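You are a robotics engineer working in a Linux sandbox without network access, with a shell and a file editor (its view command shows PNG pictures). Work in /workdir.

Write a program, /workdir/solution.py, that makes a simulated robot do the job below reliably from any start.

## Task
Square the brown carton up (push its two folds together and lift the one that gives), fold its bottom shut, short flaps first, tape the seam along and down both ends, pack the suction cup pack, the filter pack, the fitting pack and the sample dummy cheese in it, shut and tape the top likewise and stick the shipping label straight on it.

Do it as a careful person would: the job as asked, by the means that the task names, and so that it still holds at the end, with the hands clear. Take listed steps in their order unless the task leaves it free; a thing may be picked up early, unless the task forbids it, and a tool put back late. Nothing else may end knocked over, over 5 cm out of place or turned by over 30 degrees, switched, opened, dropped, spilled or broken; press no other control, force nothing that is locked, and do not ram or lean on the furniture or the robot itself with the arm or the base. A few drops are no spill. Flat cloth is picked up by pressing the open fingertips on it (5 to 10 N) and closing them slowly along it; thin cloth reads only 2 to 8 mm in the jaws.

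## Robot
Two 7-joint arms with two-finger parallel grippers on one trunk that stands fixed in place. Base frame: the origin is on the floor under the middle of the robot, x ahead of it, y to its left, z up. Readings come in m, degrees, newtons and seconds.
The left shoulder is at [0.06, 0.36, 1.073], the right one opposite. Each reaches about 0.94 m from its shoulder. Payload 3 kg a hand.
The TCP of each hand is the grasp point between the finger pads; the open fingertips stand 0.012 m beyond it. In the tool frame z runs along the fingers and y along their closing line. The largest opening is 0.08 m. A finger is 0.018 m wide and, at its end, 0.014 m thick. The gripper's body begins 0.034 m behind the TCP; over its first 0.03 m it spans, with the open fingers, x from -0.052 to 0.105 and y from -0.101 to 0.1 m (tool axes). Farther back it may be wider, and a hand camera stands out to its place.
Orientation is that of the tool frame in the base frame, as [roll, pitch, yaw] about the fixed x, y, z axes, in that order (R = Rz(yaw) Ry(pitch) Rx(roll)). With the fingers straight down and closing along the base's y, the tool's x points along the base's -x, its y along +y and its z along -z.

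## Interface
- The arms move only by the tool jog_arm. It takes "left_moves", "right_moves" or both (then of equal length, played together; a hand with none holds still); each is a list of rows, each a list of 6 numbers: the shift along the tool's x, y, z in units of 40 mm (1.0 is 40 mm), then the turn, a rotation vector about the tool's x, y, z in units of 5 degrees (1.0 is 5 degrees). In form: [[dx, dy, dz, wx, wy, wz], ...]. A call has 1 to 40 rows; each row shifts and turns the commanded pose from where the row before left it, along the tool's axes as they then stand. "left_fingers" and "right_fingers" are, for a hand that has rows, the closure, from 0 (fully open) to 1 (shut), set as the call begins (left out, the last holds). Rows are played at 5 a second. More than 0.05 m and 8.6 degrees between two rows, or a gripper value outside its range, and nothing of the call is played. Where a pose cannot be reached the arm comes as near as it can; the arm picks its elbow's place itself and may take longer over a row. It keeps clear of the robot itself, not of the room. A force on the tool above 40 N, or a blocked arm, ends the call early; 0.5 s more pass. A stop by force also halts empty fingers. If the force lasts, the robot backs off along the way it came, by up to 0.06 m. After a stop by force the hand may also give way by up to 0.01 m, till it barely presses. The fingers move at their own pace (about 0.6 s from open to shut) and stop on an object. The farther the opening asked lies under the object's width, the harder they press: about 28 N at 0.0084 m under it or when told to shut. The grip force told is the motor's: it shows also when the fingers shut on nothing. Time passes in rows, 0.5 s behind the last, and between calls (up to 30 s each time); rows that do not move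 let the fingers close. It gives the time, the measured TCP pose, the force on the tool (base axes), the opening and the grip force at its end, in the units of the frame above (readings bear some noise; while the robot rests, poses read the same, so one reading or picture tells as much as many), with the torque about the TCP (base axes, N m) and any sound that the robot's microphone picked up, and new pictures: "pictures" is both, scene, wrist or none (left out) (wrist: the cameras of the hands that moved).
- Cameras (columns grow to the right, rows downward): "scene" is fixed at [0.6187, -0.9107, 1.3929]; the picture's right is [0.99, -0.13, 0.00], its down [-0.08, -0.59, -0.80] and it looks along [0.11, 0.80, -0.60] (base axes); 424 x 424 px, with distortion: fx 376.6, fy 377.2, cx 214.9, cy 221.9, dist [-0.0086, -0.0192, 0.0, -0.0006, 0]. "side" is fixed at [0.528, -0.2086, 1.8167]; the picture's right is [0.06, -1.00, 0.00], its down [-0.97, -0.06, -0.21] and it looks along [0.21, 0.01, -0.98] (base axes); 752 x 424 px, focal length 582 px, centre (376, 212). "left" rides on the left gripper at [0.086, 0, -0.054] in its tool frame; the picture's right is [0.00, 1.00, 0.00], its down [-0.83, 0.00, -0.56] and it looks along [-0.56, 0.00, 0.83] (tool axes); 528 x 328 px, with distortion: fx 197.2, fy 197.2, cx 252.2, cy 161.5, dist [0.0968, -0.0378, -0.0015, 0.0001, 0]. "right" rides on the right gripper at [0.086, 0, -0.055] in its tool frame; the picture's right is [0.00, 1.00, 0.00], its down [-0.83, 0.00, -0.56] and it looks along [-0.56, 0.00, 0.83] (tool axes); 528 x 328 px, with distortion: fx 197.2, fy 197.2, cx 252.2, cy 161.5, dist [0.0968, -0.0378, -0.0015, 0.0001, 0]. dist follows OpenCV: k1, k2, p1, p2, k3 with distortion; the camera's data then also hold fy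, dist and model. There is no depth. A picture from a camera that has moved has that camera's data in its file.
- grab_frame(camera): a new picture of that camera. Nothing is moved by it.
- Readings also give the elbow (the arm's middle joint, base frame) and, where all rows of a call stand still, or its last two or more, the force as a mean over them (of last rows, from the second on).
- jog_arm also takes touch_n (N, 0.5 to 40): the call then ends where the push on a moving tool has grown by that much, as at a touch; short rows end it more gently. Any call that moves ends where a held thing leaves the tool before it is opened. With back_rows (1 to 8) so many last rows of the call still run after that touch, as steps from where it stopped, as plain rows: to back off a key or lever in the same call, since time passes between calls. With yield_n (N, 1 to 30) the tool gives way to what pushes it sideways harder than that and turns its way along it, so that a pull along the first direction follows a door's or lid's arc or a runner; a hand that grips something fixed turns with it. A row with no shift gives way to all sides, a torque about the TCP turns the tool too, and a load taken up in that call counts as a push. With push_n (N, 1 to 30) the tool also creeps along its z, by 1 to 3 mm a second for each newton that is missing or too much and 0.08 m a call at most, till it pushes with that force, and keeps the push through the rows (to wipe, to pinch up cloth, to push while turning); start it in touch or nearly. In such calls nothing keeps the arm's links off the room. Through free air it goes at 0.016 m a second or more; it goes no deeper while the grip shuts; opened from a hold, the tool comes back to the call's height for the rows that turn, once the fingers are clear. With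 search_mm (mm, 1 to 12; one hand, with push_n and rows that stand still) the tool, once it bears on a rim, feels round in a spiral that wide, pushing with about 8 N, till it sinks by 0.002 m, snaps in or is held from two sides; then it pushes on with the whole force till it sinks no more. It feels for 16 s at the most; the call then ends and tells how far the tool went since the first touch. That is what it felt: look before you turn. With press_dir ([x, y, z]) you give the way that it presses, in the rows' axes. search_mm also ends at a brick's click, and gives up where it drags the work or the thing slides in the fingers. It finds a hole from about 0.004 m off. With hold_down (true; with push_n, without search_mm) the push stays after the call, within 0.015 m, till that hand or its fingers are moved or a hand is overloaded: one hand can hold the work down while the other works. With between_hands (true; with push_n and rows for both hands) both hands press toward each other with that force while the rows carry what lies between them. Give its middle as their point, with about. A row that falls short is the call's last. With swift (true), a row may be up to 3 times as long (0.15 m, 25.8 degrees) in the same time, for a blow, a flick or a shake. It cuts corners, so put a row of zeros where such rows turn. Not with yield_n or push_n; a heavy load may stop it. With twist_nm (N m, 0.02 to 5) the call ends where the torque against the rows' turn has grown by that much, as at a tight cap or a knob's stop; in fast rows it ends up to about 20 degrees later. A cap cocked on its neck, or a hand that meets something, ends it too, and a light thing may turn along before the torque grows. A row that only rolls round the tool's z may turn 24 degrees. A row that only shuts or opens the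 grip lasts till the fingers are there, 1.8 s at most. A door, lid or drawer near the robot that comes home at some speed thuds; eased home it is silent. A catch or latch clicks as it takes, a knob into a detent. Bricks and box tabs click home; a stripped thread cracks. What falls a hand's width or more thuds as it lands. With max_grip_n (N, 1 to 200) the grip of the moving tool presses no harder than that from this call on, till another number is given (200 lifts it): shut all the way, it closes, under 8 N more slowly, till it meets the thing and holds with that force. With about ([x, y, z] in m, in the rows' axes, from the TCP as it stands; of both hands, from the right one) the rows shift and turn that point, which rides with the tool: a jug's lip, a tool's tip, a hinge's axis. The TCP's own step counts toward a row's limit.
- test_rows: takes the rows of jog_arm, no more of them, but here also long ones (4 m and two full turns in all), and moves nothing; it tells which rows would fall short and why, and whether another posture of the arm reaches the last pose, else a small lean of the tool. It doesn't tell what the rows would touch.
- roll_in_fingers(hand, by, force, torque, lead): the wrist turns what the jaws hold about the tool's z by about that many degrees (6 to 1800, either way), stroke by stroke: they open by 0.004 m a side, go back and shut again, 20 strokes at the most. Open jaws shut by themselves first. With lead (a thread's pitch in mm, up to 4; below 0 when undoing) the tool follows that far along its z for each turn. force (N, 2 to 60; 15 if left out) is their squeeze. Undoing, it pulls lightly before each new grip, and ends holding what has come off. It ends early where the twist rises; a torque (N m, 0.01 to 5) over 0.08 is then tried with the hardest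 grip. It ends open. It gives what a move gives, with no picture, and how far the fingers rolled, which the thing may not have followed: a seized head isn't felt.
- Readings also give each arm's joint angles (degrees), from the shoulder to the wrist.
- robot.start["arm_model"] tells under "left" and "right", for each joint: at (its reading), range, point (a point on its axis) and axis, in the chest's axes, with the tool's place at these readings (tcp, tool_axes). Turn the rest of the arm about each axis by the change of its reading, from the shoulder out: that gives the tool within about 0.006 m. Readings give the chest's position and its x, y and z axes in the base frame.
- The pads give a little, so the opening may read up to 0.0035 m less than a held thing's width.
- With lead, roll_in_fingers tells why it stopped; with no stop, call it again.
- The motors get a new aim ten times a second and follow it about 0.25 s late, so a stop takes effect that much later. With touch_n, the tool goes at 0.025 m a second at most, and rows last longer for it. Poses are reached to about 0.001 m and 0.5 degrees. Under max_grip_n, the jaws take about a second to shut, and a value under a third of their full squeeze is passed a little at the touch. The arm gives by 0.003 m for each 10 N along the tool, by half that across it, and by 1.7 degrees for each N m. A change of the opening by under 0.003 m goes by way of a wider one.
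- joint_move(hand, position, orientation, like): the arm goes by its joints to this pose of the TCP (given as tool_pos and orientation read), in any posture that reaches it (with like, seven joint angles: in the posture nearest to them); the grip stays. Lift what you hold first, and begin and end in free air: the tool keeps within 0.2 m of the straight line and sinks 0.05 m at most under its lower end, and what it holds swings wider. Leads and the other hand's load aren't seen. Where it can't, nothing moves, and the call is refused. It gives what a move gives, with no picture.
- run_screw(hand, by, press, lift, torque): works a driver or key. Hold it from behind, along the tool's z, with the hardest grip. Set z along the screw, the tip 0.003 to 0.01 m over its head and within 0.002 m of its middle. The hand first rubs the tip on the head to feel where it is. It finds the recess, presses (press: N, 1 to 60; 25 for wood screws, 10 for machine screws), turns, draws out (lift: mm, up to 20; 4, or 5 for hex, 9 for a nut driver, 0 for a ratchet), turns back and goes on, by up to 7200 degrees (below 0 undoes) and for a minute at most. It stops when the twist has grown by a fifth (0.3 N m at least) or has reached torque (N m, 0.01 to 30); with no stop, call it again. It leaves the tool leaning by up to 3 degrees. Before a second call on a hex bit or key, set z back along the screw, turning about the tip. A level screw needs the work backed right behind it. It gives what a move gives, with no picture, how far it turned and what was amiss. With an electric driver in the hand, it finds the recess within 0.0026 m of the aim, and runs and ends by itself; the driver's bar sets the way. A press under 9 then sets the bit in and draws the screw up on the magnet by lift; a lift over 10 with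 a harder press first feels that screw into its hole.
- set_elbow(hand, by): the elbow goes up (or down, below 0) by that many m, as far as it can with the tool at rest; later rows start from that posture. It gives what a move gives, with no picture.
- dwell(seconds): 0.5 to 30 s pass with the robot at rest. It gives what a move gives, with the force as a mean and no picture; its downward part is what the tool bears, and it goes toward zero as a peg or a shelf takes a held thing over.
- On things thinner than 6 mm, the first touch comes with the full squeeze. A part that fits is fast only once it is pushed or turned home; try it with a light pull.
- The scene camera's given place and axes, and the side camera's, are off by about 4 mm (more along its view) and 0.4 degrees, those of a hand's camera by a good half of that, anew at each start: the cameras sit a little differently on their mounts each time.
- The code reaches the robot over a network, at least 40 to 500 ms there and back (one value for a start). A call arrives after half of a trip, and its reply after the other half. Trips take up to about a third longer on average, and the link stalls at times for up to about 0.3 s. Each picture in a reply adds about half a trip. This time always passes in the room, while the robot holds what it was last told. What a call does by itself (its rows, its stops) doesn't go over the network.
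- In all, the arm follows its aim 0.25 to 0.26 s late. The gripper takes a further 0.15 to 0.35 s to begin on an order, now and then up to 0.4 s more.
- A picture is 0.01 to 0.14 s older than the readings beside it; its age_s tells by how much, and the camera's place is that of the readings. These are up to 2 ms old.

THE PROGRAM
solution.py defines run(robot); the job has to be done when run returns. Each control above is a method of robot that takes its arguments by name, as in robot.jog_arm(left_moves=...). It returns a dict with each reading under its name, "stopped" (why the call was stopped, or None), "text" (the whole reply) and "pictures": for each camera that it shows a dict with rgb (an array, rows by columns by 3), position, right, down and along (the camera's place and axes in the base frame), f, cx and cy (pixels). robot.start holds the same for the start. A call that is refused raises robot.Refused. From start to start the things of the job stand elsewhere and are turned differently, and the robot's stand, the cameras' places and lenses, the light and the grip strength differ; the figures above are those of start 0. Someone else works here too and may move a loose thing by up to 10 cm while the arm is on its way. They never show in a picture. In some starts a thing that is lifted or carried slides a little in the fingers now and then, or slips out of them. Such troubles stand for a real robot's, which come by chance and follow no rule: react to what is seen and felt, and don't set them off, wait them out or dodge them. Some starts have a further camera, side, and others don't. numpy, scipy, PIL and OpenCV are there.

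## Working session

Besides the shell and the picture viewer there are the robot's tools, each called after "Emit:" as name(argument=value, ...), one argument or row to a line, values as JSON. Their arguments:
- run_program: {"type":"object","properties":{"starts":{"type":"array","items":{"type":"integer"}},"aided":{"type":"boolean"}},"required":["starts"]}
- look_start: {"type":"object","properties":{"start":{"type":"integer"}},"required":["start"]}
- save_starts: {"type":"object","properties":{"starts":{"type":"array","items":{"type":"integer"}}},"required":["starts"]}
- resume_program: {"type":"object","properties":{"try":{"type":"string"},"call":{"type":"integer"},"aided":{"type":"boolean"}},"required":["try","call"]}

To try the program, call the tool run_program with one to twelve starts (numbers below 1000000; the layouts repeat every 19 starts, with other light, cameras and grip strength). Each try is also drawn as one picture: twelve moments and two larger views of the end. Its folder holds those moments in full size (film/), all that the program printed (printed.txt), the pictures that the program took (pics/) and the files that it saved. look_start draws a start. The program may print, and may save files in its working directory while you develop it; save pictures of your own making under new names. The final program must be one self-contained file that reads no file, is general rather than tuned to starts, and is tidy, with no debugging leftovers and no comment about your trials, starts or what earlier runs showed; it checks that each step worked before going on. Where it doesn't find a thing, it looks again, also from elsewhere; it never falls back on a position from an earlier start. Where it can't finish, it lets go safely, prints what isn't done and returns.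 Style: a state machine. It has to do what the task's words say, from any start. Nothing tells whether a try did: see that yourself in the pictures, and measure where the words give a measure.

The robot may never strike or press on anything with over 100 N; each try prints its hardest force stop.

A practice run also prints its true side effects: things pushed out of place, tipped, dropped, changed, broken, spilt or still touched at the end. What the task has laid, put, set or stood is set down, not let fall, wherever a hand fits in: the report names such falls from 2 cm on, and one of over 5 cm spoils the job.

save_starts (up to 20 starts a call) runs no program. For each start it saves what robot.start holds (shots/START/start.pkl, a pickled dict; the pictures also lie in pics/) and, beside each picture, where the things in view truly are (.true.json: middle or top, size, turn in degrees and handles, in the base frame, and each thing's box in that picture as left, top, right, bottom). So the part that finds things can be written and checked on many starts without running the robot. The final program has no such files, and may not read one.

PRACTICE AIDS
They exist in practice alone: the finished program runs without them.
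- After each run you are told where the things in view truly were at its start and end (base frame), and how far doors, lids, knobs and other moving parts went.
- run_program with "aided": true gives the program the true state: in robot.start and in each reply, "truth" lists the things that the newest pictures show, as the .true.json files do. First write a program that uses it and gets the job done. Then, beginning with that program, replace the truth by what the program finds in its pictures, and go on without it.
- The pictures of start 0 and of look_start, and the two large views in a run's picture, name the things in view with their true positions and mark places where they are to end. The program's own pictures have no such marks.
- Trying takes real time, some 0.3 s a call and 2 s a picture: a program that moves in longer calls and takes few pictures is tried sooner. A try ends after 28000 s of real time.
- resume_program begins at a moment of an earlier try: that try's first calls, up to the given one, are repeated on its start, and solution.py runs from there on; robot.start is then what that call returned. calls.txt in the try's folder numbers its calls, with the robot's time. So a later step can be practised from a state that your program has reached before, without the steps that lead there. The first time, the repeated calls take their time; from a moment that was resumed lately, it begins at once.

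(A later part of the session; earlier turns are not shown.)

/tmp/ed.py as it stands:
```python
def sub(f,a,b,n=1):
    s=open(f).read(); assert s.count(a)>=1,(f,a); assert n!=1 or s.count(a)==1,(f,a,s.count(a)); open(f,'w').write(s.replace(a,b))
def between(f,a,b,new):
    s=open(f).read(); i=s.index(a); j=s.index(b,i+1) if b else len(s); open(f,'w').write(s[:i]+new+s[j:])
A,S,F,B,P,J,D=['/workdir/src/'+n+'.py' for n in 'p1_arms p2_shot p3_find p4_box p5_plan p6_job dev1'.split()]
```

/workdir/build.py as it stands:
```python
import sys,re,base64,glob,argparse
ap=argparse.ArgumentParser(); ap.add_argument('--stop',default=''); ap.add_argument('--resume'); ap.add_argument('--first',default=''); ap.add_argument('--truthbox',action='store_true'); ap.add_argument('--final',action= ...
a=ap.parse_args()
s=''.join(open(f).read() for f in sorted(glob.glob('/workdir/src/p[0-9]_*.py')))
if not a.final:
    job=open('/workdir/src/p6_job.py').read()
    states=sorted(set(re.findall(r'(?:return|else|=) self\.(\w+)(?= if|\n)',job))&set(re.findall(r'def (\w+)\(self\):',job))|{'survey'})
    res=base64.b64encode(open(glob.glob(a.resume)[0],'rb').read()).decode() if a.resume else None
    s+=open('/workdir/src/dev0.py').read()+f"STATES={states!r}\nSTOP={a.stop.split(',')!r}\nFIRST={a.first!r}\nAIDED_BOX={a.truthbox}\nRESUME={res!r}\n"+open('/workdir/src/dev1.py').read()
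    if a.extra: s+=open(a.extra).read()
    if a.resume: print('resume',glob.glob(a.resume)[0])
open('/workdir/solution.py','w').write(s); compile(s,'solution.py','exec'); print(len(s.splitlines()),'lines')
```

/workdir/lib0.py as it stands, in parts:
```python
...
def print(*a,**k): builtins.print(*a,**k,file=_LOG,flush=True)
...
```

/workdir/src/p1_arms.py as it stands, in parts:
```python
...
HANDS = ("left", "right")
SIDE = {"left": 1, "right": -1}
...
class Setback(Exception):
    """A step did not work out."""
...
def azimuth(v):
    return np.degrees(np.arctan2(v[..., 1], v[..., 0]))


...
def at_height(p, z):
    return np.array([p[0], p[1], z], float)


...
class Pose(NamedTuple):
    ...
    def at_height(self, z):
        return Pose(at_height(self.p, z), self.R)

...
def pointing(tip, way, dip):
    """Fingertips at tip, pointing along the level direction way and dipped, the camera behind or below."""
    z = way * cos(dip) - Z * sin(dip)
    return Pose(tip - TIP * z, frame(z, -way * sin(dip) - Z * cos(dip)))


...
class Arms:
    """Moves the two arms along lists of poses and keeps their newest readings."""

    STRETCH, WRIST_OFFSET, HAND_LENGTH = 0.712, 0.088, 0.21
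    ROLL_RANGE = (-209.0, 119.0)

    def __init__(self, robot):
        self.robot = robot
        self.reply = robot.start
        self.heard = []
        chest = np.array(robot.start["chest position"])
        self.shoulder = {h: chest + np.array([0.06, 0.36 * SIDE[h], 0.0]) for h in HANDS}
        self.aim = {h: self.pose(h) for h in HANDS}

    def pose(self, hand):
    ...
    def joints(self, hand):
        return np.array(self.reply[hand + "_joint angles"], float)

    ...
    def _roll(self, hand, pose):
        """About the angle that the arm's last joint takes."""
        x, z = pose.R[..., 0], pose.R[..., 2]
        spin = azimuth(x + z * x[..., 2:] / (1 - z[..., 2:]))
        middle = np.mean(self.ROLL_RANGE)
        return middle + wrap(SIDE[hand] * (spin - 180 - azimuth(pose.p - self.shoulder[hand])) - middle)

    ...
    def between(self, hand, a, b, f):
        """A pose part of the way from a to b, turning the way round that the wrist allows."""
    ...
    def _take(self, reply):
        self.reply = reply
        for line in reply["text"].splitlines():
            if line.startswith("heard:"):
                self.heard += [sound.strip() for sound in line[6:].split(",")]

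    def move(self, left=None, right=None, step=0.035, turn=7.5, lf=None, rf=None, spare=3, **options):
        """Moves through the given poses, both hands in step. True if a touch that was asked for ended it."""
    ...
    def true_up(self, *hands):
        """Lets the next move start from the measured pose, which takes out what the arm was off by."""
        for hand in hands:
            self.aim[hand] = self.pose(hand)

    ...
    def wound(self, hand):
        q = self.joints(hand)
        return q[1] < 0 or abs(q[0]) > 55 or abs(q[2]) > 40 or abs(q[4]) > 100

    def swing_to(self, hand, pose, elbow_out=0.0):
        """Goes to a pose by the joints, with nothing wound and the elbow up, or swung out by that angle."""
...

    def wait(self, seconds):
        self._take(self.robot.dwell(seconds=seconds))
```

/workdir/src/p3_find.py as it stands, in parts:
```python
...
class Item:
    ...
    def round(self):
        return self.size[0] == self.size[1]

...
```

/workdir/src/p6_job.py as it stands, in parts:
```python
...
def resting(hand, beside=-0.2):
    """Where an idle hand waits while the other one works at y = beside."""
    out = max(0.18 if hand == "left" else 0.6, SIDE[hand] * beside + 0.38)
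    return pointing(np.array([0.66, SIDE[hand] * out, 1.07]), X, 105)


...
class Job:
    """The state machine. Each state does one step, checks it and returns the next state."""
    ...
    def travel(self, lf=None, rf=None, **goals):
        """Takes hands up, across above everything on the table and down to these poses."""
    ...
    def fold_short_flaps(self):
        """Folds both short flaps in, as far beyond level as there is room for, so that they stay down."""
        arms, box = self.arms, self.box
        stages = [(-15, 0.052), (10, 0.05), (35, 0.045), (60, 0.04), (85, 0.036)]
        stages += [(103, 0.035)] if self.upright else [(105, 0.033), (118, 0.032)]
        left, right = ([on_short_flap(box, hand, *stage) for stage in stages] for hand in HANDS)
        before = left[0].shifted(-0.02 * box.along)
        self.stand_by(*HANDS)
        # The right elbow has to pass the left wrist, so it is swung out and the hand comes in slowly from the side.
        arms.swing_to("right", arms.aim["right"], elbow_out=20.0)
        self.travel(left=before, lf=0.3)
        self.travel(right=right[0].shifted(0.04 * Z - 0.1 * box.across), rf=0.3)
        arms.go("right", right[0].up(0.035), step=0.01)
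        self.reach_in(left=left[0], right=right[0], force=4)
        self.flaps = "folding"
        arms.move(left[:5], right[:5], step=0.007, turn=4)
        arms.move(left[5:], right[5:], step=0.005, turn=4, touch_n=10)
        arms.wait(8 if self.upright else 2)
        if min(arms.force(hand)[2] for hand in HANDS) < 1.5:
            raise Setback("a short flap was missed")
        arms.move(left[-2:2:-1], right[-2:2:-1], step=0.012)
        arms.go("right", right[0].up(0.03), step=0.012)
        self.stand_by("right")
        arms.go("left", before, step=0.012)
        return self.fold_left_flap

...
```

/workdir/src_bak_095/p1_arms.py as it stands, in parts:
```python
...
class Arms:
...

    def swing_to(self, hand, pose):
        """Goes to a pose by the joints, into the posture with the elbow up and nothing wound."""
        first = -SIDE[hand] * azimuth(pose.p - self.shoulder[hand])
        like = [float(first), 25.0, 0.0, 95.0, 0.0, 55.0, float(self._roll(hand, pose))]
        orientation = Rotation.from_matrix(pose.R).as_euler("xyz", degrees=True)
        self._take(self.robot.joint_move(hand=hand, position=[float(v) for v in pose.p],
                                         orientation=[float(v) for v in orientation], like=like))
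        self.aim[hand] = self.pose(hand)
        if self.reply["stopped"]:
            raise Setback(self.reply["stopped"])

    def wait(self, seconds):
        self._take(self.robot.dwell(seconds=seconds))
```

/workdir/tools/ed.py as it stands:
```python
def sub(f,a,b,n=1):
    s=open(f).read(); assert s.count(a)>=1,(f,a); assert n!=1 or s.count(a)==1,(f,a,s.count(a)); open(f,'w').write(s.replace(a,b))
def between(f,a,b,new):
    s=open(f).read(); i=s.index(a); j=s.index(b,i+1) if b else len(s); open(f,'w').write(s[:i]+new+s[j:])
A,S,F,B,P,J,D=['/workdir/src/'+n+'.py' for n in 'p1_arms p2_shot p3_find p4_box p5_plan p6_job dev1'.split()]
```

```bash
cd /workdir && cat > /tmp/ex2.py <<'EOF'

def run(robot):
    job=Job(robot); arms=job.arms
    def show(t): builtins.print(t,arms.joints('right').round(0),np.round(arms.reply['right_elbow'],3),arms.pose('right').p.round(3),arms.reply['stopped'])
    arms.move(**{hand: arms.aim[hand].at_height(1.08) for hand in HANDS}, lf=0, rf=0)
    arms.swing_to('right',resting('right')); show('rest')
    pose=resting('right'); o=[float(v) for v in Rotation.from_matrix(pose.R).as_euler('xyz',degrees=True)]
    for like in ([-30,29,13,76,-11,91,-16],[-46,33,37,74,-22,94,-10]):
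        arms._take(robot.joint_move(hand='right',position=[float(v) for v in pose.p],orientation=o,like=like)); show('like')
    arms._take(robot.set_elbow(hand='right',by=0.03)); show('up')
    arms._take(robot.set_elbow(hand='right',by=-0.015)); show('down')
    arms.true_up('right')
    job.travel(right=pointing(np.array([.826,-.32,1.0]),X,90)); show('side')
EOF
python3 build.py --extra /tmp/ex2.py
```

```text
2533 lines
```

Emit:
run_program(
  starts=[240],
  aided=true,
)

```text
start 240: the program ran to its end; ended at 13 s after 7 calls; force stops 0; side effects: none; picture: runs/098_start240/film.png
truly, at the start (base frame, m): brown carton middle [0.642, -0.248, 0.742], turned -76.0 degrees; suction cup pack middle [0.665, 0.19, 0.758], turned 158.0 degrees; brown carton inside top [0.601, -0.258, 0.818], turned -76.0 degrees; filter pack middle [0.655, -0.024, 0.76], turned -115.0 degrees; fitting pack middle [0.665, 0.096, 0.754], turned -35.0 degrees; sample dummy cheese middle [0.743, -0.059, 0.758], turned 159.0 degrees; shipping label middle [0.868, -0.026, 0.815], turned -95.0 degrees; brown carton left bottom flap middle [0.554, -0.238, 0.748], turned to 0.0 degrees (shut 90.0, open 0.0); brown carton front bottom flap middle [0.558, -0.268, 0.742], turned to 0.0 degrees (shut 90.0, open 0.0); brown carton left wall middle [0.634, -0.218, 0.748], turned to 2.0 degrees (shut 90.0, open 0.0); brown carton back bottom flap middle [0.594, -0.414, 0.751], turned to 0.0 degrees (shut 90.0, open 0.0); brown carton right bottom flap middle [0.605, -0.442, 0.744], turned to -0.0 degrees (shut 90.0, open 0.0); brown carton back wall middle [0.677, -0.393, 0.751], turned to 178.0 degrees (shut 90.0, open 0.0); brown carton left top flap middle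 [0.714, -0.199, 0.748], turned to 0.0 degrees (shut 90.0, open 0.0); brown carton right wall middle [0.685, -0.423, 0.744], turned to 2.0 degrees (shut 90.0, open 0.0); brown carton front top flap middle [0.725, -0.227, 0.742], turned to 0.0 degrees (shut 90.0, open 0.0)
truly, at the end (base frame, m): brown carton middle [0.642, -0.248, 0.742], turned -76.0 degrees; suction cup pack middle [0.665, 0.19, 0.758], turned 158.0 degrees; brown carton inside top [0.601, -0.258, 0.818], turned -76.0 degrees; filter pack middle [0.655, -0.024, 0.76], turned -115.0 degrees; fitting pack middle [0.665, 0.096, 0.754], turned -35.0 degrees; sample dummy cheese middle [0.743, -0.059, 0.758], turned 159.0 degrees; shipping label middle [0.868, -0.026, 0.815], turned -95.0 degrees; brown carton back top flap middle [0.761, -0.373, 0.751], turned to 0.0 degrees (shut 90.0, open 0.0); brown carton right top flap middle [0.765, -0.403, 0.744], turned to -0.0 degrees (shut 90.0, open 0.0); brown carton front top flap middle [0.725, -0.227, 0.742], turned to 0.0 degrees (shut 90.0, open 0.0); brown carton back wall middle [0.677, -0.393, 0.751], turned to 178.0 degrees (shut 90.0, open 0.0); brown carton left top flap middle [0.714, -0.199, 0.748], turned to 0.0 degrees (shut 90.0, open 0.0); leaflet middle [1.084, -0.305, 0.873], turned -94.0 degrees; brown carton right wall middle [0.685, -0.423, 0.744], turned to 2.0 degrees (shut 90.0, open 0.0); brown carton left wall middle [0.634, -0.218, 0.748], turned to 2.0 degrees (shut 90.0, open 0.0); brown carton back bottom flap middle [0.594, -0.414, 0.751], turned to 0.0 degrees (shut 90.0, open 0.0)
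truly, parts that move: brown carton left bottom flap turns from 90 (shut) to 0 (open) degrees: 0 at the start, 0 to 0 on the way, 0 at the end; brown carton front bottom flap turns from 90 (shut) to 0 (open) degrees: 0 at the start, 0 to 0 on the way, 0 at the end; brown carton left wall turns from 90 (shut) to 0 (open) degrees: 2 at the start, 2 to 2 on the way, 2 at the end; brown carton back bottom flap turns from 90 (shut) to 0 (open) degrees: 0 at the start, 0 to 0 on the way, 0 at the end; brown carton right bottom flap turns from 90 (shut) to 0 (open) degrees: -0 at the start, -0 to -0 on the way, -0 at the end; brown carton back wall turns from 90 (shut) to 0 (open) degrees: 178 at the start, 178 to 178 on the way, 178 at the end; brown carton left top flap turns from 90 (shut) to 0 (open) degrees: 0 at the start, 0 to 0 on the way, 0 at the end; brown carton right wall turns from 90 (shut) to 0 (open) degrees: 2 at the start, 2 to 2 on the way, 2 at the end
rest [-12.  28. -11.  76.  -0.  90. -22.] [ 0.271 -0.422  1.318] [ 0.663 -0.6    1.082] None
like [-30.  29.  14.  75. -11.  91. -16.] [ 0.262 -0.451  1.313] [ 0.663 -0.6    1.081] None
like [-46.  33.  37.  75. -22.  93. -10.] [ 0.252 -0.49   1.304] [ 0.663 -0.6    1.081] None
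up [-39.  30.  26.  75. -17.  92. -13.] [ 0.258 -0.473  1.312] [ 0.663 -0.6    1.081] None
down [-51.  35.  44.  75. -26.  95.  -8.] [ 0.249 -0.502  1.297] [ 0.663 -0.601  1.081] None
side [-19.  54.  42.  55. -34.  81.  16.] [ 0.353 -0.4    1.207] [ 0.827 -0.32   1.01 ] None
```

```bash
cd /workdir && cp src_bak_095/p1_arms.py src/p1_arms.py && cat > /tmp/x.py <<'EOF'
exec(open('/tmp/ed.py').read())
between(A,'''    def swing_to(self, hand, pose):''','''    def wait(self, seconds):''','''    def swing_to(self, hand, pose):
        """Goes to a pose by the joints, into the posture with the elbow up and nothing wound."""
        first = -SIDE[hand] * azimuth(pose.p - self.shoulder[hand])
        self._by_joints(hand, pose, [first, 25, 0, 95, 0, 55, self._roll(hand, pose)])

    def swing_elbow(self, hand, angle):
        """Swings the elbow of a resting arm out to this angle, while its hand stays."""
        q = self.joints(hand)
        self._by_joints(hand, self.aim[hand], q + (angle - q[2]) * self.ELBOW_SWING)

    def _by_joints(self, hand, pose, like):
        orientation = Rotation.from_matrix(pose.R).as_euler("xyz", degrees=True)
        position, orientation, like = ([float(v) for v in values] for values in (pose.p, orientation, like))
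        self._take(self.robot.joint_move(hand=hand, position=position, orientation=orientation, like=like))
        self.aim[hand] = self.pose(hand)
        if self.reply["stopped"]:
            raise Setback(self.reply["stopped"])

''')
sub(A,'''    ROLL_RANGE = (-209.0, 119.0)
''','''    ROLL_RANGE = (-209.0, 119.0)
    ELBOW_SWING = np.array([-0.72, 0, 1, 0, -0.44, 0, 0.24])
''')
sub(J,'''arms.swing_to("right", arms.aim["right"], elbow_out=20.0)''','''arms.swing_elbow("right", 16)''')
EOF
python3 - < /tmp/x.py; awk 'length>120' src/p*.py; diff -r src src_bak_095; python3 build.py
```

```text
diff -r src/p1_arms.py src_bak_095/p1_arms.py
115d114
<     ELBOW_SWING = np.array([-0.72, 0, 1, 0, -0.44, 0, 0.24])
263,270c262
<         self._by_joints(hand, pose, [first, 25, 0, 95, 0, 55, self._roll(hand, pose)])
< 
<     def swing_elbow(self, hand, angle):
<         """Swings the elbow of a resting arm out to this angle, while its hand stays."""
<         q = self.joints(hand)
<         self._by_joints(hand, self.aim[hand], q + (angle - q[2]) * self.ELBOW_SWING)
< 
<     def _by_joints(self, hand, pose, like):
---
>         like = [float(first), 25.0, 0.0, 95.0, 0.0, 55.0, float(self._roll(hand, pose))]
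272,273c264,265
<         position, orientation, like = ([float(v) for v in values] for values in (pose.p, orientation, like))
<         self._take(self.robot.joint_move(hand=hand, position=position, orientation=orientation, like=like))
---
>         self._take(self.robot.joint_move(hand=hand, position=[float(v) for v in pose.p],
>                                          orientation=[float(v) for v in orientation], like=like))
diff -r src/p6_job.py src_bak_095/p6_job.py
599,600d598
<         # The right elbow has to pass the left wrist, so it is swung out and the hand comes in slowly from the side.
<         arms.swing_elbow("right", 16)
601a600
>         # The right elbow needs time to make way for the left wrist, so the hand comes in slowly from the side.
2528 lines
```

Emit:
run_program(
  starts=[247,248,249,250,251,252,253,254,255,256,257,259],
)

```text
start 247: the program ran to its end; ended at 1035 s after 396 calls; force stops 0; side effects: none; picture: runs/099_start247/film.png
truly, at the start (base frame, m): brown carton middle [0.667, -0.21, 0.742], turned -76.0 degrees; suction cup pack middle [0.607, 0.105, 0.758], turned -22.0 degrees; brown carton inside top [0.627, -0.22, 0.818], turned -76.0 degrees; filter pack middle [0.691, 0.004, 0.76], turned 52.0 degrees; fitting pack middle [0.772, 0.056, 0.754], turned 77.0 degrees; sample dummy cheese middle [0.779, 0.196, 0.758], turned -177.0 degrees; shipping label middle [0.872, 0.017, 0.815], turned -88.0 degrees; brown carton left bottom flap middle [0.58, -0.201, 0.748], turned to 0.0 degrees (shut 90.0, open 0.0); brown carton front bottom flap middle [0.584, -0.231, 0.742], turned to 0.0 degrees (shut 90.0, open 0.0); brown carton left wall middle [0.66, -0.181, 0.748], turned to 2.0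 degrees (shut 90.0, open 0.0); brown carton back bottom flap middle [0.62, -0.376, 0.751], turned to 0.0 degrees (shut 90.0, open 0.0); brown carton right bottom flap middle [0.631, -0.405, 0.744], turned to -0.0 degrees (shut 90.0, open 0.0); brown carton back wall middle [0.704, -0.355, 0.751], turned to 178.0 degrees (shut 90.0, open 0.0); brown carton left top flap middle [0.74, -0.161, 0.748], turned to 0.0 degrees (shut 90.0, open 0.0); brown carton right wall middle [0.711, -0.385, 0.744], turned to 2.0 degrees (shut 90.0, open 0.0); brown carton front top flap middle [0.751, -0.189, 0.742], turned to 0.0 degrees (shut 90.0, open 0.0)
truly, at the end (base frame, m): brown carton middle [0.705, -0.287, 0.79], turned 180.0 degrees; suction cup pack middle [0.753, -0.21, 0.765], turned 179.0 degrees; brown carton inside top [0.706, -0.21, 0.748], turned 180.0 degrees; filter pack middle [0.667, -0.207, 0.767], turned 178.0 degrees; fitting pack middle [0.664, -0.209, 0.801], turned 179.0 degrees; sample dummy cheese middle [0.743, -0.21, 0.801], turned 146.0 degrees; shipping label middle [0.696, -0.241, 0.84], turned -91.0 degrees; blue tape gun middle [0.72, -0.538, 0.769], turned 1.0 degrees; label feeder middle [0.898, 0.017, 0.777], turned -88.0 degrees; brown carton front top flap middle [0.705, -0.248, 0.838], turned to 90.1 degrees (shut 90.0, open 0.0); brown carton back top flap middle [0.701, -0.171, 0.838], turned to 90.0 degrees (shut 90.0, open 0.0); brown carton back wall middle [0.702, -0.133, 0.79], turned to 91.8 degrees (shut 90.0, open 0.0)
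truly, parts that move: brown carton left bottom flap turns from 90 (shut) to 0 (open) degrees: 0 at the start, -5.3 to 107.8 on the way, 89.7 at the end; brown carton front bottom flap turns from 90 (shut) to 0 (open) degrees: 0 at the start, -109 to 90.3 on the way, 90 at the end; brown carton left wall turns from 90 (shut) to 0 (open) degrees: 2 at the start, 2 to 134.2 on the way, 88.2 at the end; brown carton back bottom flap turns from 90 (shut) to 0 (open) degrees: 0 at the start, -108.9 to 90.3 on the way, 90 at the end; brown carton right bottom flap turns from 90 (shut) to 0 (open) degrees: -0 at the start, -1.2 to 109.8 on the way, 89.7 at the end; brown carton back wall turns from 90 (shut) to 0 (open) degrees: 178 at the start, 45.8 to 178 on the way, 91.8 at the end; brown carton left top flap turns from 90 (shut) to 0 (open) degrees: 0 at the start, 0 to 97.3 on the way, 89.8 at the end; brown carton right wall turns from 90 (shut) to 0 (open) degrees: 2 at the start, 2 to 134.2 on the way, 88.2 at the end
The job is done.

start 248: the program ran to its end; ended at 1094 s after 399 calls; force stops 0; side effects: none; picture: runs/099_start248/film.png
truly, at the start (base frame, m): brown carton middle [0.696, -0.245, 0.742], turned -85.0 degrees; suction cup pack middle [0.585, -0.003, 0.758], turned -155.0 degrees; brown carton inside top [0.654, -0.249, 0.818], turned -85.0 degrees; filter pack middle [0.667, 0.215, 0.76], turned -136.0 degrees; fitting pack middle [0.721, 0.115, 0.754], turned -179.0 degrees; sample dummy cheese middle [0.691, -0.071, 0.758], turned -44.0 degrees; shipping label middle [0.898, 0.049, 0.815], turned -59.0 degrees; brown carton left bottom flap middle [0.611, -0.223, 0.748], turned to 0.0 degrees (shut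 90.0, open 0.0); brown carton front bottom flap middle [0.61, -0.253, 0.742], turned to 0.0 degrees (shut 90.0, open 0.0); brown carton back bottom flap middle [0.625, -0.402, 0.751], turned to 0.0 degrees (shut 90.0, open 0.0); brown carton left wall middle [0.693, -0.215, 0.748], turned to 2.0 degrees (shut 90.0, open 0.0); brown carton back wall middle [0.711, -0.394, 0.751], turned to 178.0 degrees (shut 90.0, open 0.0); brown carton left top flap middle [0.776, -0.207, 0.748], turned to 0.0 degrees (shut 90.0, open 0.0); brown carton front top flap middle [0.782, -0.237, 0.742], turned to 0.0 degrees (shut 90.0, open 0.0); brown carton back top flap middle [0.797, -0.386, 0.751], turned to 0.0 degrees (shut 90.0, open 0.0); label feeder middle [0.92, 0.062, 0.777], turned -59.0 degrees
truly, at the end (base frame, m): brown carton middle [0.697, -0.282, 0.79], turned 179.0 degrees; suction cup pack middle [0.746, -0.204, 0.765], turned 179.0 degrees; brown carton inside top [0.698, -0.206, 0.748], turned 179.0 degrees; filter pack middle [0.657, -0.203, 0.767], turned -1.0 degrees; fitting pack middle [0.657, -0.201, 0.801], turned 179.0 degrees; sample dummy cheese middle [0.735, -0.204, 0.801], turned 9.0 degrees; shipping label middle [0.688, -0.237, 0.84], turned -90.0 degrees; blue tape gun middle [0.822, -0.66, 0.769], turned -13.0 degrees; label feeder middle [0.92, 0.062, 0.777], turned -59.0 degrees; brown carton back top flap middle [0.695, -0.167, 0.838], turned to 90.0 degrees (shut 90.0, open 0.0); brown carton back wall middle [0.695, -0.129, 0.79], turned to 91.5 degrees (shut 90.0, open 0.0); brown carton front top flap middle [0.698, -0.244, 0.838], turned to 90.1 degrees (shut 90.0, open 0.0)
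truly, parts that move: brown carton left bottom flap turns from 90 (shut) to 0 (open) degrees: 0 at the start, -5.2 to 108 on the way, 89.7 at the end; brown carton front bottom flap turns from 90 (shut) to 0 (open) degrees: 0 at the start, -112.8 to 90.3 on the way, 90 at the end; brown carton back bottom flap turns from 90 (shut) to 0 (open) degrees: 0 at the start, -105.5 to 90.3 on the way, 90 at the end; brown carton left wall turns from 90 (shut) to 0 (open) degrees: 2 at the start, 2 to 135 on the way, 88.5 at the end; brown carton back wall turns from 90 (shut) to 0 (open) degrees: 178 at the start, 45 to 178 on the way, 91.5 at the end; brown carton left top flap turns from 90 (shut) to 0 (open) degrees: 0 at the start, 0 to 95.9 on the way, 89.7 at the end; brown carton front top flap turns from 90 (shut) to 0 (open) degrees: 0 at the start, -108.8 to 90.3 on the way, 90.1 at the end; brown carton back top flap turns from 90 (shut) to 0 (open) degrees: 0 at the start, -108.1 to 90.3 on the way, 90 at the end
The job is done.

start 249: the program ran to its end; ended at 1015 s after 373 calls; force stops 0; side effects: none; picture: runs/099_start249/film.png
truly, at the start (base frame, m): brown carton middle [0.665, -0.135, 0.742], turned -91.0 degrees; suction cup pack middle [0.629, 0.198, 0.758], turned 148.0 degrees; brown carton inside top [0.623, -0.134, 0.818], turned -91.0 degrees; filter pack middle [0.646, 0.057, 0.76], turned 95.0 degrees; fitting pack middle [0.74, 0.186, 0.754], turned 160.0 degrees; sample dummy cheese middle [0.776, 0.021, 0.758], turned -95.0 degrees; shipping label middle [0.87, 0.115, 0.815], turned -90.0 degrees; brown carton back bottom flap middle [0.576, -0.283, 0.751], turned to 0.0 degrees (shut 90.0, open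 0.0); brown carton right bottom flap middle [0.579, -0.313, 0.744], turned to -0.0 degrees (shut 90.0, open 0.0); brown carton back wall middle [0.662, -0.285, 0.751], turned to 178.0 degrees (shut 90.0, open 0.0); brown carton right wall middle [0.662, -0.315, 0.744], turned to 2.0 degrees (shut 90.0, open 0.0); brown carton front bottom flap middle [0.579, -0.133, 0.742], turned to 0.0 degrees (shut 90.0, open 0.0); brown carton left bottom flap middle [0.584, -0.103, 0.748], turned to 0.0 degrees (shut 90.0, open 0.0); brown carton back top flap middle [0.749, -0.287, 0.751], turned to 0.0 degrees (shut 90.0, open 0.0); brown carton right top flap middle [0.744, -0.317, 0.744], turned to -0.0 degrees (shut 90.0, open 0.0); brown carton left wall middle [0.666, -0.105, 0.748], turned to 2.0 degrees (shut 90.0, open 0.0)
truly, at the end (base frame, m): brown carton middle [0.704, -0.285, 0.79], turned 180.0 degrees; suction cup pack middle [0.75, -0.205, 0.765], turned 180.0 degrees; brown carton inside top [0.704, -0.209, 0.748], turned 180.0 degrees; filter pack middle [0.667, -0.207, 0.767], turned 179.0 degrees; fitting pack middle [0.662, -0.208, 0.801], turned 180.0 degrees; sample dummy cheese middle [0.739, -0.209, 0.801], turned -132.0 degrees; shipping label middle [0.695, -0.238, 0.84], turned -90.0 degrees; blue tape gun middle [0.742, -0.587, 0.769], turned 10.0 degrees; label feeder middle [0.896, 0.115, 0.777], turned -90.0 degrees; brown carton back top flap middle [0.698, -0.17, 0.838], turned to 90.0 degrees (shut 90.0, open 0.0); brown carton back wall middle [0.698, -0.132, 0.79], turned to 92.4 degrees (shut 90.0, open 0.0); brown carton front top flap middle [0.704, -0.247, 0.838], turned to 90.1 degrees (shut 90.0, open 0.0)
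truly, parts that move: brown carton back bottom flap turns from 90 (shut) to 0 (open) degrees: 0 at the start, -108.8 to 90.3 on the way, 90 at the end; brown carton right bottom flap turns from 90 (shut) to 0 (open) degrees: -0 at the start, -2.5 to 110.6 on the way, 89.7 at the end; brown carton back wall turns from 90 (shut) to 0 (open) degrees: 178 at the start, 45 to 178 on the way, 92.4 at the end; brown carton right wall turns from 90 (shut) to 0 (open) degrees: 2 at the start, 2 to 135 on the way, 87.6 at the end; brown carton front bottom flap turns from 90 (shut) to 0 (open) degrees: 0 at the start, -109 to 90.3 on the way, 90 at the end; brown carton left bottom flap turns from 90 (shut) to 0 (open) degrees: 0 at the start, -4.8 to 108 on the way, 89.7 at the end; brown carton back top flap turns from 90 (shut) to 0 (open) degrees: 0 at the start, -108.9 to 90.3 on the way, 90 at the end; brown carton right top flap turns from 90 (shut) to 0 (open) degrees: -0 at the start, -0 to 97.6 on the way, 89.8 at the end
The job is done.

start 250: the program ran to its end; ended at 981 s after 402 calls; force stops 0; side effects: none; picture: runs/099_start250/film.png
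truly, at the start (base frame, m): brown carton middle [0.727, -0.324, 0.742], turned -89.0 degrees; suction cup pack middle [0.686, 0.18, 0.758], turned -13.0 degrees; brown carton inside top [0.685, -0.324, 0.818], turned -89.0 degrees; filter pack middle [0.685, -0.067, 0.76], turned 39.0 degrees; fitting pack middle [0.615, 0.025, 0.754], turned 11.0 degrees; sample dummy cheese middle [0.865, -0.163, 0.758], turned 12.0 degrees; shipping label middle [0.866, 0.069, 0.815], turned -90.0 degrees; brown carton front bottom flap middle [0.64, -0.325, 0.742], turned to 0.0 degrees (shut 90.0, open 0.0); brown carton left bottom flap middle [0.644, -0.295, 0.748], turned to 0.0 degrees (shut 90.0, open 0.0); brown carton back bottom flap middle [0.642, -0.475, 0.751], turned to 0.0 degrees (shut 90.0, open 0.0); brown carton left wall middle [0.726, -0.294, 0.748], turned to 2.0 degrees (shut 90.0, open 0.0); brown carton back wall middle [0.728, -0.474, 0.751], turned to 178.0 degrees (shut 90.0, open 0.0); brown carton left top flap middle [0.809, -0.293, 0.748], turned to 0.0 degrees (shut 90.0, open 0.0); brown carton front top flap middle [0.813, -0.323, 0.742], turned to 0.0 degrees (shut 90.0, open 0.0); brown carton back top flap middle [0.815, -0.473, 0.751], turned to 0.0 degrees (shut 90.0, open 0.0)
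truly, at the end (base frame, m): brown carton middle [0.7, -0.289, 0.79], turned 180.0 degrees; suction cup pack middle [0.751, -0.21, 0.765], turned 179.0 degrees; brown carton inside top [0.7, -0.212, 0.748], turned 180.0 degrees; filter pack middle [0.66, -0.214, 0.767], turned 180.0 degrees; fitting pack middle [0.657, -0.213, 0.801], turned 179.0 degrees; sample dummy cheese middle [0.739, -0.21, 0.801], turned -11.0 degrees; shipping label middle [0.692, -0.244, 0.84], turned -91.0 degrees; blue tape gun middle [0.762, -0.666, 0.769], turned 22.0 degrees; label feeder middle [0.892, 0.069, 0.777], turned -90.0 degrees; brown carton front top flap middle [0.7, -0.251, 0.838], turned to 90.1 degrees (shut 90.0, open 0.0); brown carton back top flap middle [0.697, -0.173, 0.838], turned to 90.0 degrees (shut 90.0, open 0.0); brown carton back wall middle [0.697, -0.135, 0.79], turned to 91.4 degrees (shut 90.0, open 0.0)
truly, parts that move: brown carton front bottom flap turns from 90 (shut) to 0 (open) degrees: 0 at the start, -109.1 to 90.3 on the way, 90 at the end; brown carton left bottom flap turns from 90 (shut) to 0 (open) degrees: 0 at the start, -5.7 to 107 on the way, 89.7 at the end; brown carton back bottom flap turns from 90 (shut) to 0 (open) degrees: 0 at the start, -108.1 to 90.3 on the way, 90 at the end; brown carton left wall turns from 90 (shut) to 0 (open) degrees: 2 at the start, 2 to 134.6 on the way, 88.6 at the end; brown carton back wall turns from 90 (shut) to 0 (open) degrees: 178 at the start, 45.4 to 178 on the way, 91.4 at the end; brown carton left top flap turns from 90 (shut) to 0 (open) degrees: 0 at the start, 0 to 97.7 on the way, 89.8 at the end; brown carton front top flap turns from 90 (shut) to 0 (open) degrees: 0 at the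 start, -109.7 to 90.3 on the way, 90.1 at the end; brown carton back top flap turns from 90 (shut) to 0 (open) degrees: 0 at the start, -108.3 to 90.3 on the way, 90 at the end
clear_room: a hand met something on its way in
The job is done.

start 251: the program ran to its end; ended at 1360 s after 555 calls; force stops 1, the hardest at 40 N; side effects: none; picture: runs/099_start251/film.png
truly, at the start (base frame, m): brown carton middle [0.765, -0.155, 0.742], turned -90.0 degrees; suction cup pack middle [0.804, 0.127, 0.758], turned -67.0 degrees; brown carton inside top [0.723, -0.155, 0.818], turned -90.0 degrees; filter pack middle [0.618, 0.145, 0.76], turned 139.0 degrees; fitting pack middle [0.732, 0.249, 0.754], turned -126.0 degrees; sample dummy cheese middle [0.737, 0.01, 0.758], turned -75.0 degrees; shipping label middle [0.92, 0.115, 0.815], turned -90.0 degrees; brown carton back bottom flap middle [0.679, -0.305, 0.751], turned to 0.0 degrees (shut 90.0, open 0.0); brown carton right bottom flap middle [0.683, -0.335, 0.744], turned to -0.0 degrees (shut 90.0, open 0.0); brown carton front bottom flap middle [0.679, -0.155, 0.742], turned to 0.0 degrees (shut 90.0, open 0.0); brown carton left bottom flap middle [0.683, -0.125, 0.748], turned to 0.0 degrees (shut 90.0, open 0.0); brown carton back wall middle [0.765, -0.305, 0.751], turned to 178.0 degrees (shut 90.0, open 0.0); brown carton right wall middle [0.765, -0.335, 0.744], turned to 2.0 degrees (shut 90.0, open 0.0); brown carton left wall middle [0.765, -0.125, 0.748], turned to 2.0 degrees (shut 90.0, open 0.0)
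truly, at the end (base frame, m): brown carton middle [0.695, -0.288, 0.79], turned -180.0 degrees; suction cup pack middle [0.742, -0.212, 0.765], turned 179.0 degrees; brown carton inside top [0.695, -0.211, 0.748], turned -180.0 degrees; filter pack middle [0.659, -0.209, 0.767], turned 179.0 degrees; fitting pack middle [0.652, -0.21, 0.801], turned 0.0 degrees; sample dummy cheese middle [0.731, -0.214, 0.801], turned -22.0 degrees; shipping label middle [0.688, -0.242, 0.84], turned -90.0 degrees; blue tape gun middle [0.791, -0.587, 0.769], turned 9.0 degrees; label feeder middle [0.946, 0.115, 0.777], turned -90.0 degrees; brown carton front top flap middle [0.695, -0.25, 0.838], turned to 90.1 degrees (shut 90.0, open 0.0); brown carton back top flap middle [0.689, -0.173, 0.838], turned to 90.0 degrees (shut 90.0, open 0.0); brown carton back wall middle [0.689, -0.135, 0.79], turned to 92.3 degrees (shut 90.0, open 0.0)
truly, parts that move: brown carton back bottom flap turns from 90 (shut) to 0 (open) degrees: 0 at the start, -109.1 to 90.3 on the way, 90 at the end; brown carton right bottom flap turns from 90 (shut) to 0 (open) degrees: -0 at the start, -1.1 to 110.5 on the way, 89.7 at the end; brown carton front bottom flap turns from 90 (shut) to 0 (open) degrees: 0 at the start, -108.6 to 90.3 on the way, 90 at the end; brown carton left bottom flap turns from 90 (shut) to 0 (open) degrees: 0 at the start, -5.1 to 110.3 on the way, 89.7 at the end; brown carton back wall turns from 90 (shut) to 0 (open) degrees: 178 at the start, 45 to 178 on the way, 92.3 at the end; brown carton right wall turns from 90 (shut) to 0 (open) degrees: 2 at the start, 2 to 135 on the way, 87.7 at the end; brown carton left wall turns from 90 (shut) to 0 (open) degrees: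 2 at the start, 2 to 135 on the way, 87.7 at the end; brown carton back top flap turns from 90 (shut) to 0 (open) degrees: 0 at the start, -108.4 to 90.3 on the way, 90 at the end
take_gun: the right hand's jaws read 0.000 m instead of 0.023 m
aim_gun: stopped in row 24 (left hand): the force on the tool passed its limit at 40 N (the readings are from after the stop); the commanded pose is now the measured one
return_gun: stopped in row 16 (right hand): the held thing left the tool; the commanded pose is now the measured one
The job is done.

start 252: the program ran to its end; ended at 1282 s after 532 calls; force stops 0; side effects: none; picture: runs/099_start252/film.png
truly, at the start (base frame, m): brown carton middle [0.792, -0.294, 0.742], turned -117.0 degrees; suction cup pack middle [0.705, -0.096, 0.758], turned 110.0 degrees; brown carton inside top [0.754, -0.275, 0.818], turned -117.0 degrees; filter pack middle [0.836, -0.098, 0.76], turned -46.0 degrees; fitting pack middle [0.708, 0.104, 0.754], turned 67.0 degrees; sample dummy cheese middle [0.659, 0.009, 0.758], turned -37.0 degrees; shipping label middle [0.825, 0.05, 0.815], turned -64.0 degrees; brown carton back bottom flap middle [0.648, -0.389, 0.751], turned to 0.0 degrees (shut 90.0, open 0.0); brown carton front bottom flap middle [0.715, -0.255, 0.742], turned to 0.0 degrees (shut 90.0, open 0.0); brown carton back wall middle [0.725, -0.428, 0.751], turned to 178.0 degrees (shut 90.0, open 0.0); brown carton left bottom flap middle [0.732, -0.23, 0.748], turned to 0.0 degrees (shut 90.0, open 0.0); brown carton left wall middle [0.805, -0.267, 0.748], turned to 2.0 degrees (shut 90.0, open 0.0); brown carton back top flap middle [0.802, -0.466, 0.751], turned to 0.0 degrees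 (shut 90.0, open 0.0); brown carton front top flap middle [0.869, -0.332, 0.742], turned to 0.0 degrees (shut 90.0, open 0.0); brown carton left top flap middle [0.879, -0.304, 0.748], turned to 0.0 degrees (shut 90.0, open 0.0)
truly, at the end (base frame, m): brown carton middle [0.683, -0.28, 0.79], turned -180.0 degrees; suction cup pack middle [0.727, -0.2, 0.765], turned -1.0 degrees; brown carton inside top [0.682, -0.203, 0.748], turned -180.0 degrees; filter pack middle [0.644, -0.201, 0.767], turned -179.0 degrees; fitting pack middle [0.639, -0.202, 0.801], turned -180.0 degrees; sample dummy cheese middle [0.721, -0.2, 0.801], turned 17.0 degrees; shipping label middle [0.675, -0.233, 0.84], turned -89.0 degrees; label feeder middle [0.849, 0.061, 0.777], turned -64.0 degrees; blue tape gun middle [0.836, -0.7, 0.769], turned -2.0 degrees; brown carton back top flap middle [0.677, -0.164, 0.838], turned to 90.0 degrees (shut 90.0, open 0.0); brown carton back wall middle [0.676, -0.126, 0.79], turned to 92.0 degrees (shut 90.0, open 0.0); brown carton front top flap middle [0.682, -0.241, 0.838], turned to 90.1 degrees (shut 90.0, open 0.0)
truly, parts that move: brown carton back bottom flap turns from 90 (shut) to 0 (open) degrees: 0 at the start, -108.6 to 90.3 on the way, 90 at the end; brown carton front bottom flap turns from 90 (shut) to 0 (open) degrees: 0 at the start, -109.5 to 90.3 on the way, 90 at the end; brown carton back wall turns from 90 (shut) to 0 (open) degrees: 178 at the start, 45.3 to 178 on the way, 92 at the end; brown carton left bottom flap turns from 90 (shut) to 0 (open) degrees: 0 at the start, -5 to 108.9 on the way, 89.7 at the end; brown carton left wall turns from 90 (shut) to 0 (open) degrees: 2 at the start, 2 to 134.7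 on the way, 88 at the end; brown carton back top flap turns from 90 (shut) to 0 (open) degrees: 0 at the start, -109.5 to 90.3 on the way, 90 at the end; brown carton front top flap turns from 90 (shut) to 0 (open) degrees: 0 at the start, -109.8 to 90.3 on the way, 90.1 at the end; brown carton left top flap turns from 90 (shut) to 0 (open) degrees: 0 at the start, 0 to 97.6 on the way, 89.7 at the end
aim_gun: stopped in row 27 (right hand): the held thing left the tool; the commanded pose is now the measured one
The job is done.

start 253: the program ran to its end; ended at 1106 s after 409 calls; force stops 0; side effects: none; picture: runs/099_start253/film.png
truly, at the start (base frame, m): brown carton middle [0.665, -0.257, 0.742], turned -95.0 degrees; suction cup pack middle [0.634, -0.067, 0.758], turned 103.0 degrees; brown carton inside top [0.623, -0.253, 0.818], turned -95.0 degrees; filter pack middle [0.664, 0.062, 0.76], turned -31.0 degrees; fitting pack middle [0.847, 0.071, 0.754], turned 32.0 degrees; sample dummy cheese middle [0.689, 0.159, 0.758], turned 175.0 degrees; shipping label middle [0.824, -0.052, 0.815], turned -95.0 degrees; brown carton front bottom flap middle [0.579, -0.25, 0.742], turned to 0.0 degrees (shut 90.0, open 0.0); brown carton left bottom flap middle [0.586, -0.22, 0.748], turned to 0.0 degrees (shut 90.0, open 0.0); brown carton back bottom flap middle [0.567, -0.399, 0.751], turned to 0.0 degrees (shut 90.0, open 0.0); brown carton right bottom flap middle [0.568, -0.43, 0.744], turned to -0.0 degrees (shut 90.0, open 0.0); brown carton left wall middle [0.668, -0.227, 0.748], turned to 2.0 degrees (shut 90.0, open 0.0); brown carton back wall middle [0.653, -0.406, 0.751], turned to 178.0 degrees (shut 90.0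, open 0.0); brown carton right wall middle [0.65, -0.437, 0.744], turned to 2.0 degrees (shut 90.0, open 0.0); brown carton left top flap middle [0.75, -0.234, 0.748], turned to 0.0 degrees (shut 90.0, open 0.0); brown carton front top flap middle [0.751, -0.264, 0.742], turned to 0.0 degrees (shut 90.0, open 0.0)
truly, at the end (base frame, m): brown carton middle [0.691, -0.327, 0.79], turned -180.0 degrees; suction cup pack middle [0.74, -0.249, 0.765], turned -180.0 degrees; brown carton inside top [0.691, -0.25, 0.748], turned -180.0 degrees; filter pack middle [0.655, -0.248, 0.767], turned -179.0 degrees; fitting pack middle [0.648, -0.249, 0.801], turned -180.0 degrees; sample dummy cheese middle [0.724, -0.248, 0.801], turned 138.0 degrees; shipping label middle [0.681, -0.278, 0.84], turned -90.0 degrees; blue tape gun middle [0.794, -0.74, 0.769], turned 2.0 degrees; brown carton front top flap middle [0.691, -0.289, 0.838], turned to 90.1 degrees (shut 90.0, open 0.0); label feeder middle [0.85, -0.054, 0.777], turned -95.0 degrees
truly, parts that move: brown carton front bottom flap turns from 90 (shut) to 0 (open) degrees: 0 at the start, -108.2 to 90.3 on the way, 90 at the end; brown carton left bottom flap turns from 90 (shut) to 0 (open) degrees: 0 at the start, -5.9 to 107.1 on the way, 89.7 at the end; brown carton back bottom flap turns from 90 (shut) to 0 (open) degrees: 0 at the start, -108.7 to 90.3 on the way, 90 at the end; brown carton right bottom flap turns from 90 (shut) to 0 (open) degrees: -0 at the start, -1.5 to 111.2 on the way, 89.7 at the end; brown carton left wall turns from 90 (shut) to 0 (open) degrees: 2 at the start, 2 to 133.4 on the way, 87.5 at the end; brown carton back wall turns from 90 (shut) to 0 (open) degrees: 178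 at the start, 46.6 to 178 on the way, 92.5 at the end; brown carton right wall turns from 90 (shut) to 0 (open) degrees: 2 at the start, 2 to 133.4 on the way, 87.5 at the end; brown carton left top flap turns from 90 (shut) to 0 (open) degrees: 0 at the start, 0 to 97.8 on the way, 89.8 at the end
The job is done.

start 254: the program ran to its end; ended at 1016 s after 398 calls; force stops 0; side effects: none; picture: runs/099_start254/film.png
truly, at the start (base frame, m): brown carton middle [0.704, -0.207, 0.742], turned -58.0 degrees; suction cup pack middle [0.599, 0.212, 0.758], turned 96.0 degrees; brown carton inside top [0.668, -0.229, 0.818], turned -58.0 degrees; filter pack middle [0.658, -0.037, 0.76], turned 18.0 degrees; fitting pack middle [0.664, 0.085, 0.754], turned -16.0 degrees; sample dummy cheese middle [0.765, 0.033, 0.758], turned 11.0 degrees; shipping label middle [0.894, 0.159, 0.815], turned -115.0 degrees; brown carton back bottom flap middle [0.711, -0.379, 0.751], turned to 0.0 degrees (shut 90.0, open 0.0); brown carton front bottom flap middle [0.631, -0.253, 0.742], turned to 0.0 degrees (shut 90.0, open 0.0); brown carton left bottom flap middle [0.618, -0.225, 0.748], turned to 0.0 degrees (shut 90.0, open 0.0); brown carton right bottom flap middle [0.73, -0.403, 0.744], turned to -0.0 degrees (shut 90.0, open 0.0); brown carton back wall middle [0.784, -0.333, 0.751], turned to 178.0 degrees (shut 90.0, open 0.0); brown carton left wall middle [0.688, -0.181, 0.748], turned to 2.0 degrees (shut 90.0, open 0.0); brown carton right wall middle [0.8, -0.359, 0.744], turned to 2.0 degrees (shut 90.0, open 0.0); blue tape gun middle [0.761, -0.588, 0.769], turned 0.0 degrees; brown carton left top flap middle [0.757,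 -0.137, 0.748], turned to 0.0 degrees (shut 90.0, open 0.0)
truly, at the end (base frame, m): brown carton middle [0.698, -0.292, 0.79], turned 177.0 degrees; suction cup pack middle [0.744, -0.216, 0.765], turned -3.0 degrees; brown carton inside top [0.702, -0.215, 0.748], turned 177.0 degrees; filter pack middle [0.664, -0.212, 0.767], turned 177.0 degrees; fitting pack middle [0.656, -0.212, 0.801], turned -3.0 degrees; sample dummy cheese middle [0.739, -0.215, 0.801], turned -28.0 degrees; shipping label middle [0.693, -0.244, 0.84], turned -93.0 degrees; blue tape gun middle [0.763, -0.588, 0.769], turned 0.0 degrees; label feeder middle [0.917, 0.148, 0.777], turned -115.0 degrees; brown carton front top flap middle [0.7, -0.254, 0.838], turned to 90.1 degrees (shut 90.0, open 0.0); brown carton back top flap middle [0.698, -0.176, 0.838], turned to 90.0 degrees (shut 90.0, open 0.0); brown carton back wall middle [0.699, -0.138, 0.79], turned to 92.4 degrees (shut 90.0, open 0.0)
truly, parts that move: brown carton back bottom flap turns from 90 (shut) to 0 (open) degrees: 0 at the start, -106.1 to 90.3 on the way, 90 at the end; brown carton front bottom flap turns from 90 (shut) to 0 (open) degrees: 0 at the start, -111.9 to 90.3 on the way, 90 at the end; brown carton left bottom flap turns from 90 (shut) to 0 (open) degrees: 0 at the start, -6.6 to 107.4 on the way, 89.7 at the end; brown carton right bottom flap turns from 90 (shut) to 0 (open) degrees: -0 at the start, -2.5 to 110.1 on the way, 89.7 at the end; brown carton back wall turns from 90 (shut) to 0 (open) degrees: 178 at the start, 48 to 178 on the way, 92.4 at the end; brown carton left wall turns from 90 (shut) to 0 (open) degrees: 2 at the start, 2 to 132 on the way, 87.6 at the end; brown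 carton right wall turns from 90 (shut) to 0 (open) degrees: 2 at the start, 2 to 132 on the way, 87.6 at the end; brown carton left top flap turns from 90 (shut) to 0 (open) degrees: 0 at the start, 0 to 98 on the way, 89.8 at the end
pack: the left hand's jaws read 0.000 m instead of 0.050 m
pack: no hand can get at the sample dummy cheese
The job is done.

start 255: the program ran to its end; ended at 491 s after 202 calls; force stops 0; side effects: none; picture: runs/099_start255/film.png
truly, at the start (base frame, m): brown carton middle [0.665, -0.262, 0.742], turned -52.0 degrees; suction cup pack middle [0.64, 0.188, 0.758], turned -123.0 degrees; brown carton inside top [0.631, -0.287, 0.818], turned -52.0 degrees; filter pack middle [0.684, 0.03, 0.76], turned 83.0 degrees; fitting pack middle [0.778, 0.196, 0.754], turned 148.0 degrees; sample dummy cheese middle [0.794, -0.097, 0.758], turned 168.0 degrees; shipping label middle [0.852, 0.049, 0.815], turned -98.0 degrees; brown carton left bottom flap middle [0.581, -0.288, 0.748], turned to 0.0 degrees (shut 90.0, open 0.0); brown carton front bottom flap middle [0.596, -0.314, 0.742], turned to 0.0 degrees (shut 90.0, open 0.0); brown carton left wall middle [0.646, -0.238, 0.748], turned to 2.0 degrees (shut 90.0, open 0.0); brown carton back bottom flap middle [0.688, -0.433, 0.751], turned to 0.0 degrees (shut 90.0, open 0.0); brown carton back wall middle [0.756, -0.38, 0.751], turned to 178.0 degrees (shut 90.0, open 0.0); brown carton left top flap middle [0.712, -0.187, 0.748], turned to 0.0 degrees (shut 90.0, open 0.0); brown carton front top flap middle [0.733, -0.209, 0.742], turned to 0.0 degrees (shut 90.0, open 0.0); brown carton back top flap middle [0.824, -0.328, 0.751], turned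 to 0.0 degrees (shut 90.0, open 0.0)
truly, at the end (base frame, m): brown carton middle [0.668, -0.331, 0.864], turned 0.0 degrees; suction cup pack middle [0.64, 0.188, 0.758], turned -123.0 degrees; brown carton inside top [0.668, -0.254, 0.906], turned 0.0 degrees; filter pack middle [0.685, 0.085, 0.76], turned 121.0 degrees; fitting pack middle [0.778, 0.196, 0.754], turned 148.0 degrees; sample dummy cheese middle [0.589, 0.036, 0.758], turned 161.0 degrees; shipping label middle [0.852, 0.049, 0.815], turned -98.0 degrees; brown carton front bottom flap middle [0.668, -0.304, 0.939], turned to 45.5 degrees (shut 90.0, open 0.0); brown carton right bottom flap middle [0.737, -0.254, 0.91], turned to 86.6 degrees (shut 90.0, open 0.0); brown carton left bottom flap middle [0.6, -0.254, 0.91], turned to 86.7 degrees (shut 90.0, open 0.0); brown carton front top flap middle [0.668, -0.33, 0.778], turned to 1.9 degrees (shut 90.0, open 0.0); label feeder middle [0.878, 0.045, 0.777], turned -98.0 degrees; brown carton back bottom flap middle [0.669, -0.204, 0.939], turned to 44.7 degrees (shut 90.0, open 0.0); brown carton left wall middle [0.562, -0.253, 0.864], turned to 89.8 degrees (shut 90.0, open 0.0); brown carton back wall middle [0.669, -0.177, 0.864], turned to 90.2 degrees (shut 90.0, open 0.0)
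truly, parts that move: brown carton left bottom flap turns from 90 (shut) to 0 (open) degrees: 0 at the start, -5.8 to 106.7 on the way, 86.7 at the end; brown carton front bottom flap turns from 90 (shut) to 0 (open) degrees: 0 at the start, -106.9 to 90.3 on the way, 45.5 at the end; brown carton left wall turns from 90 (shut) to 0 (open) degrees: 2 at the start, 2 to 135 on the way, 89.8 at the end; brown carton back bottom flap turns from 90 (shut) to 0 (open) degrees: 0 at the start, -109.6 to 90.3 on the way, 44.7 at the end; brown carton back wall turns from 90 (shut) to 0 (open) degrees: 178 at the start, 45 to 178 on the way, 90.2 at the end; brown carton left top flap turns from 90 (shut) to 0 (open) degrees: 0 at the start, 0 to 0 on the way, 0 at the end; brown carton front top flap turns from 90 (shut) to 0 (open) degrees: 0 at the start, -0.5 to 9.4 on the way, 1.9 at the end; brown carton back top flap turns from 90 (shut) to 0 (open) degrees: 0 at the start, -0.5 to 2.3 on the way, -0.4 at the end
tape_far_half: the tape gun has slipped out
fetch_gun: stopped in row 15 (right hand): the arm was blocked (forearm on something outside); the commanded pose is now the measured one
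fetch_gun: the right hand can't get at the fallen tape gun
fetch_gun: the right hand can't get at the fallen tape gun
fetch_gun: the right hand can't get at the fallen tape gun
Not done: shut and tape its bottom; pack the suction cup pack; pack the filter pack; pack the fitting pack; pack the sample dummy cheese; shut and tape its top; stick the label on; put the tape gun back

start 256: the program ran to its end; ended at 1049 s after 371 calls; force stops 0; side effects: none; picture: runs/099_start256/film.png
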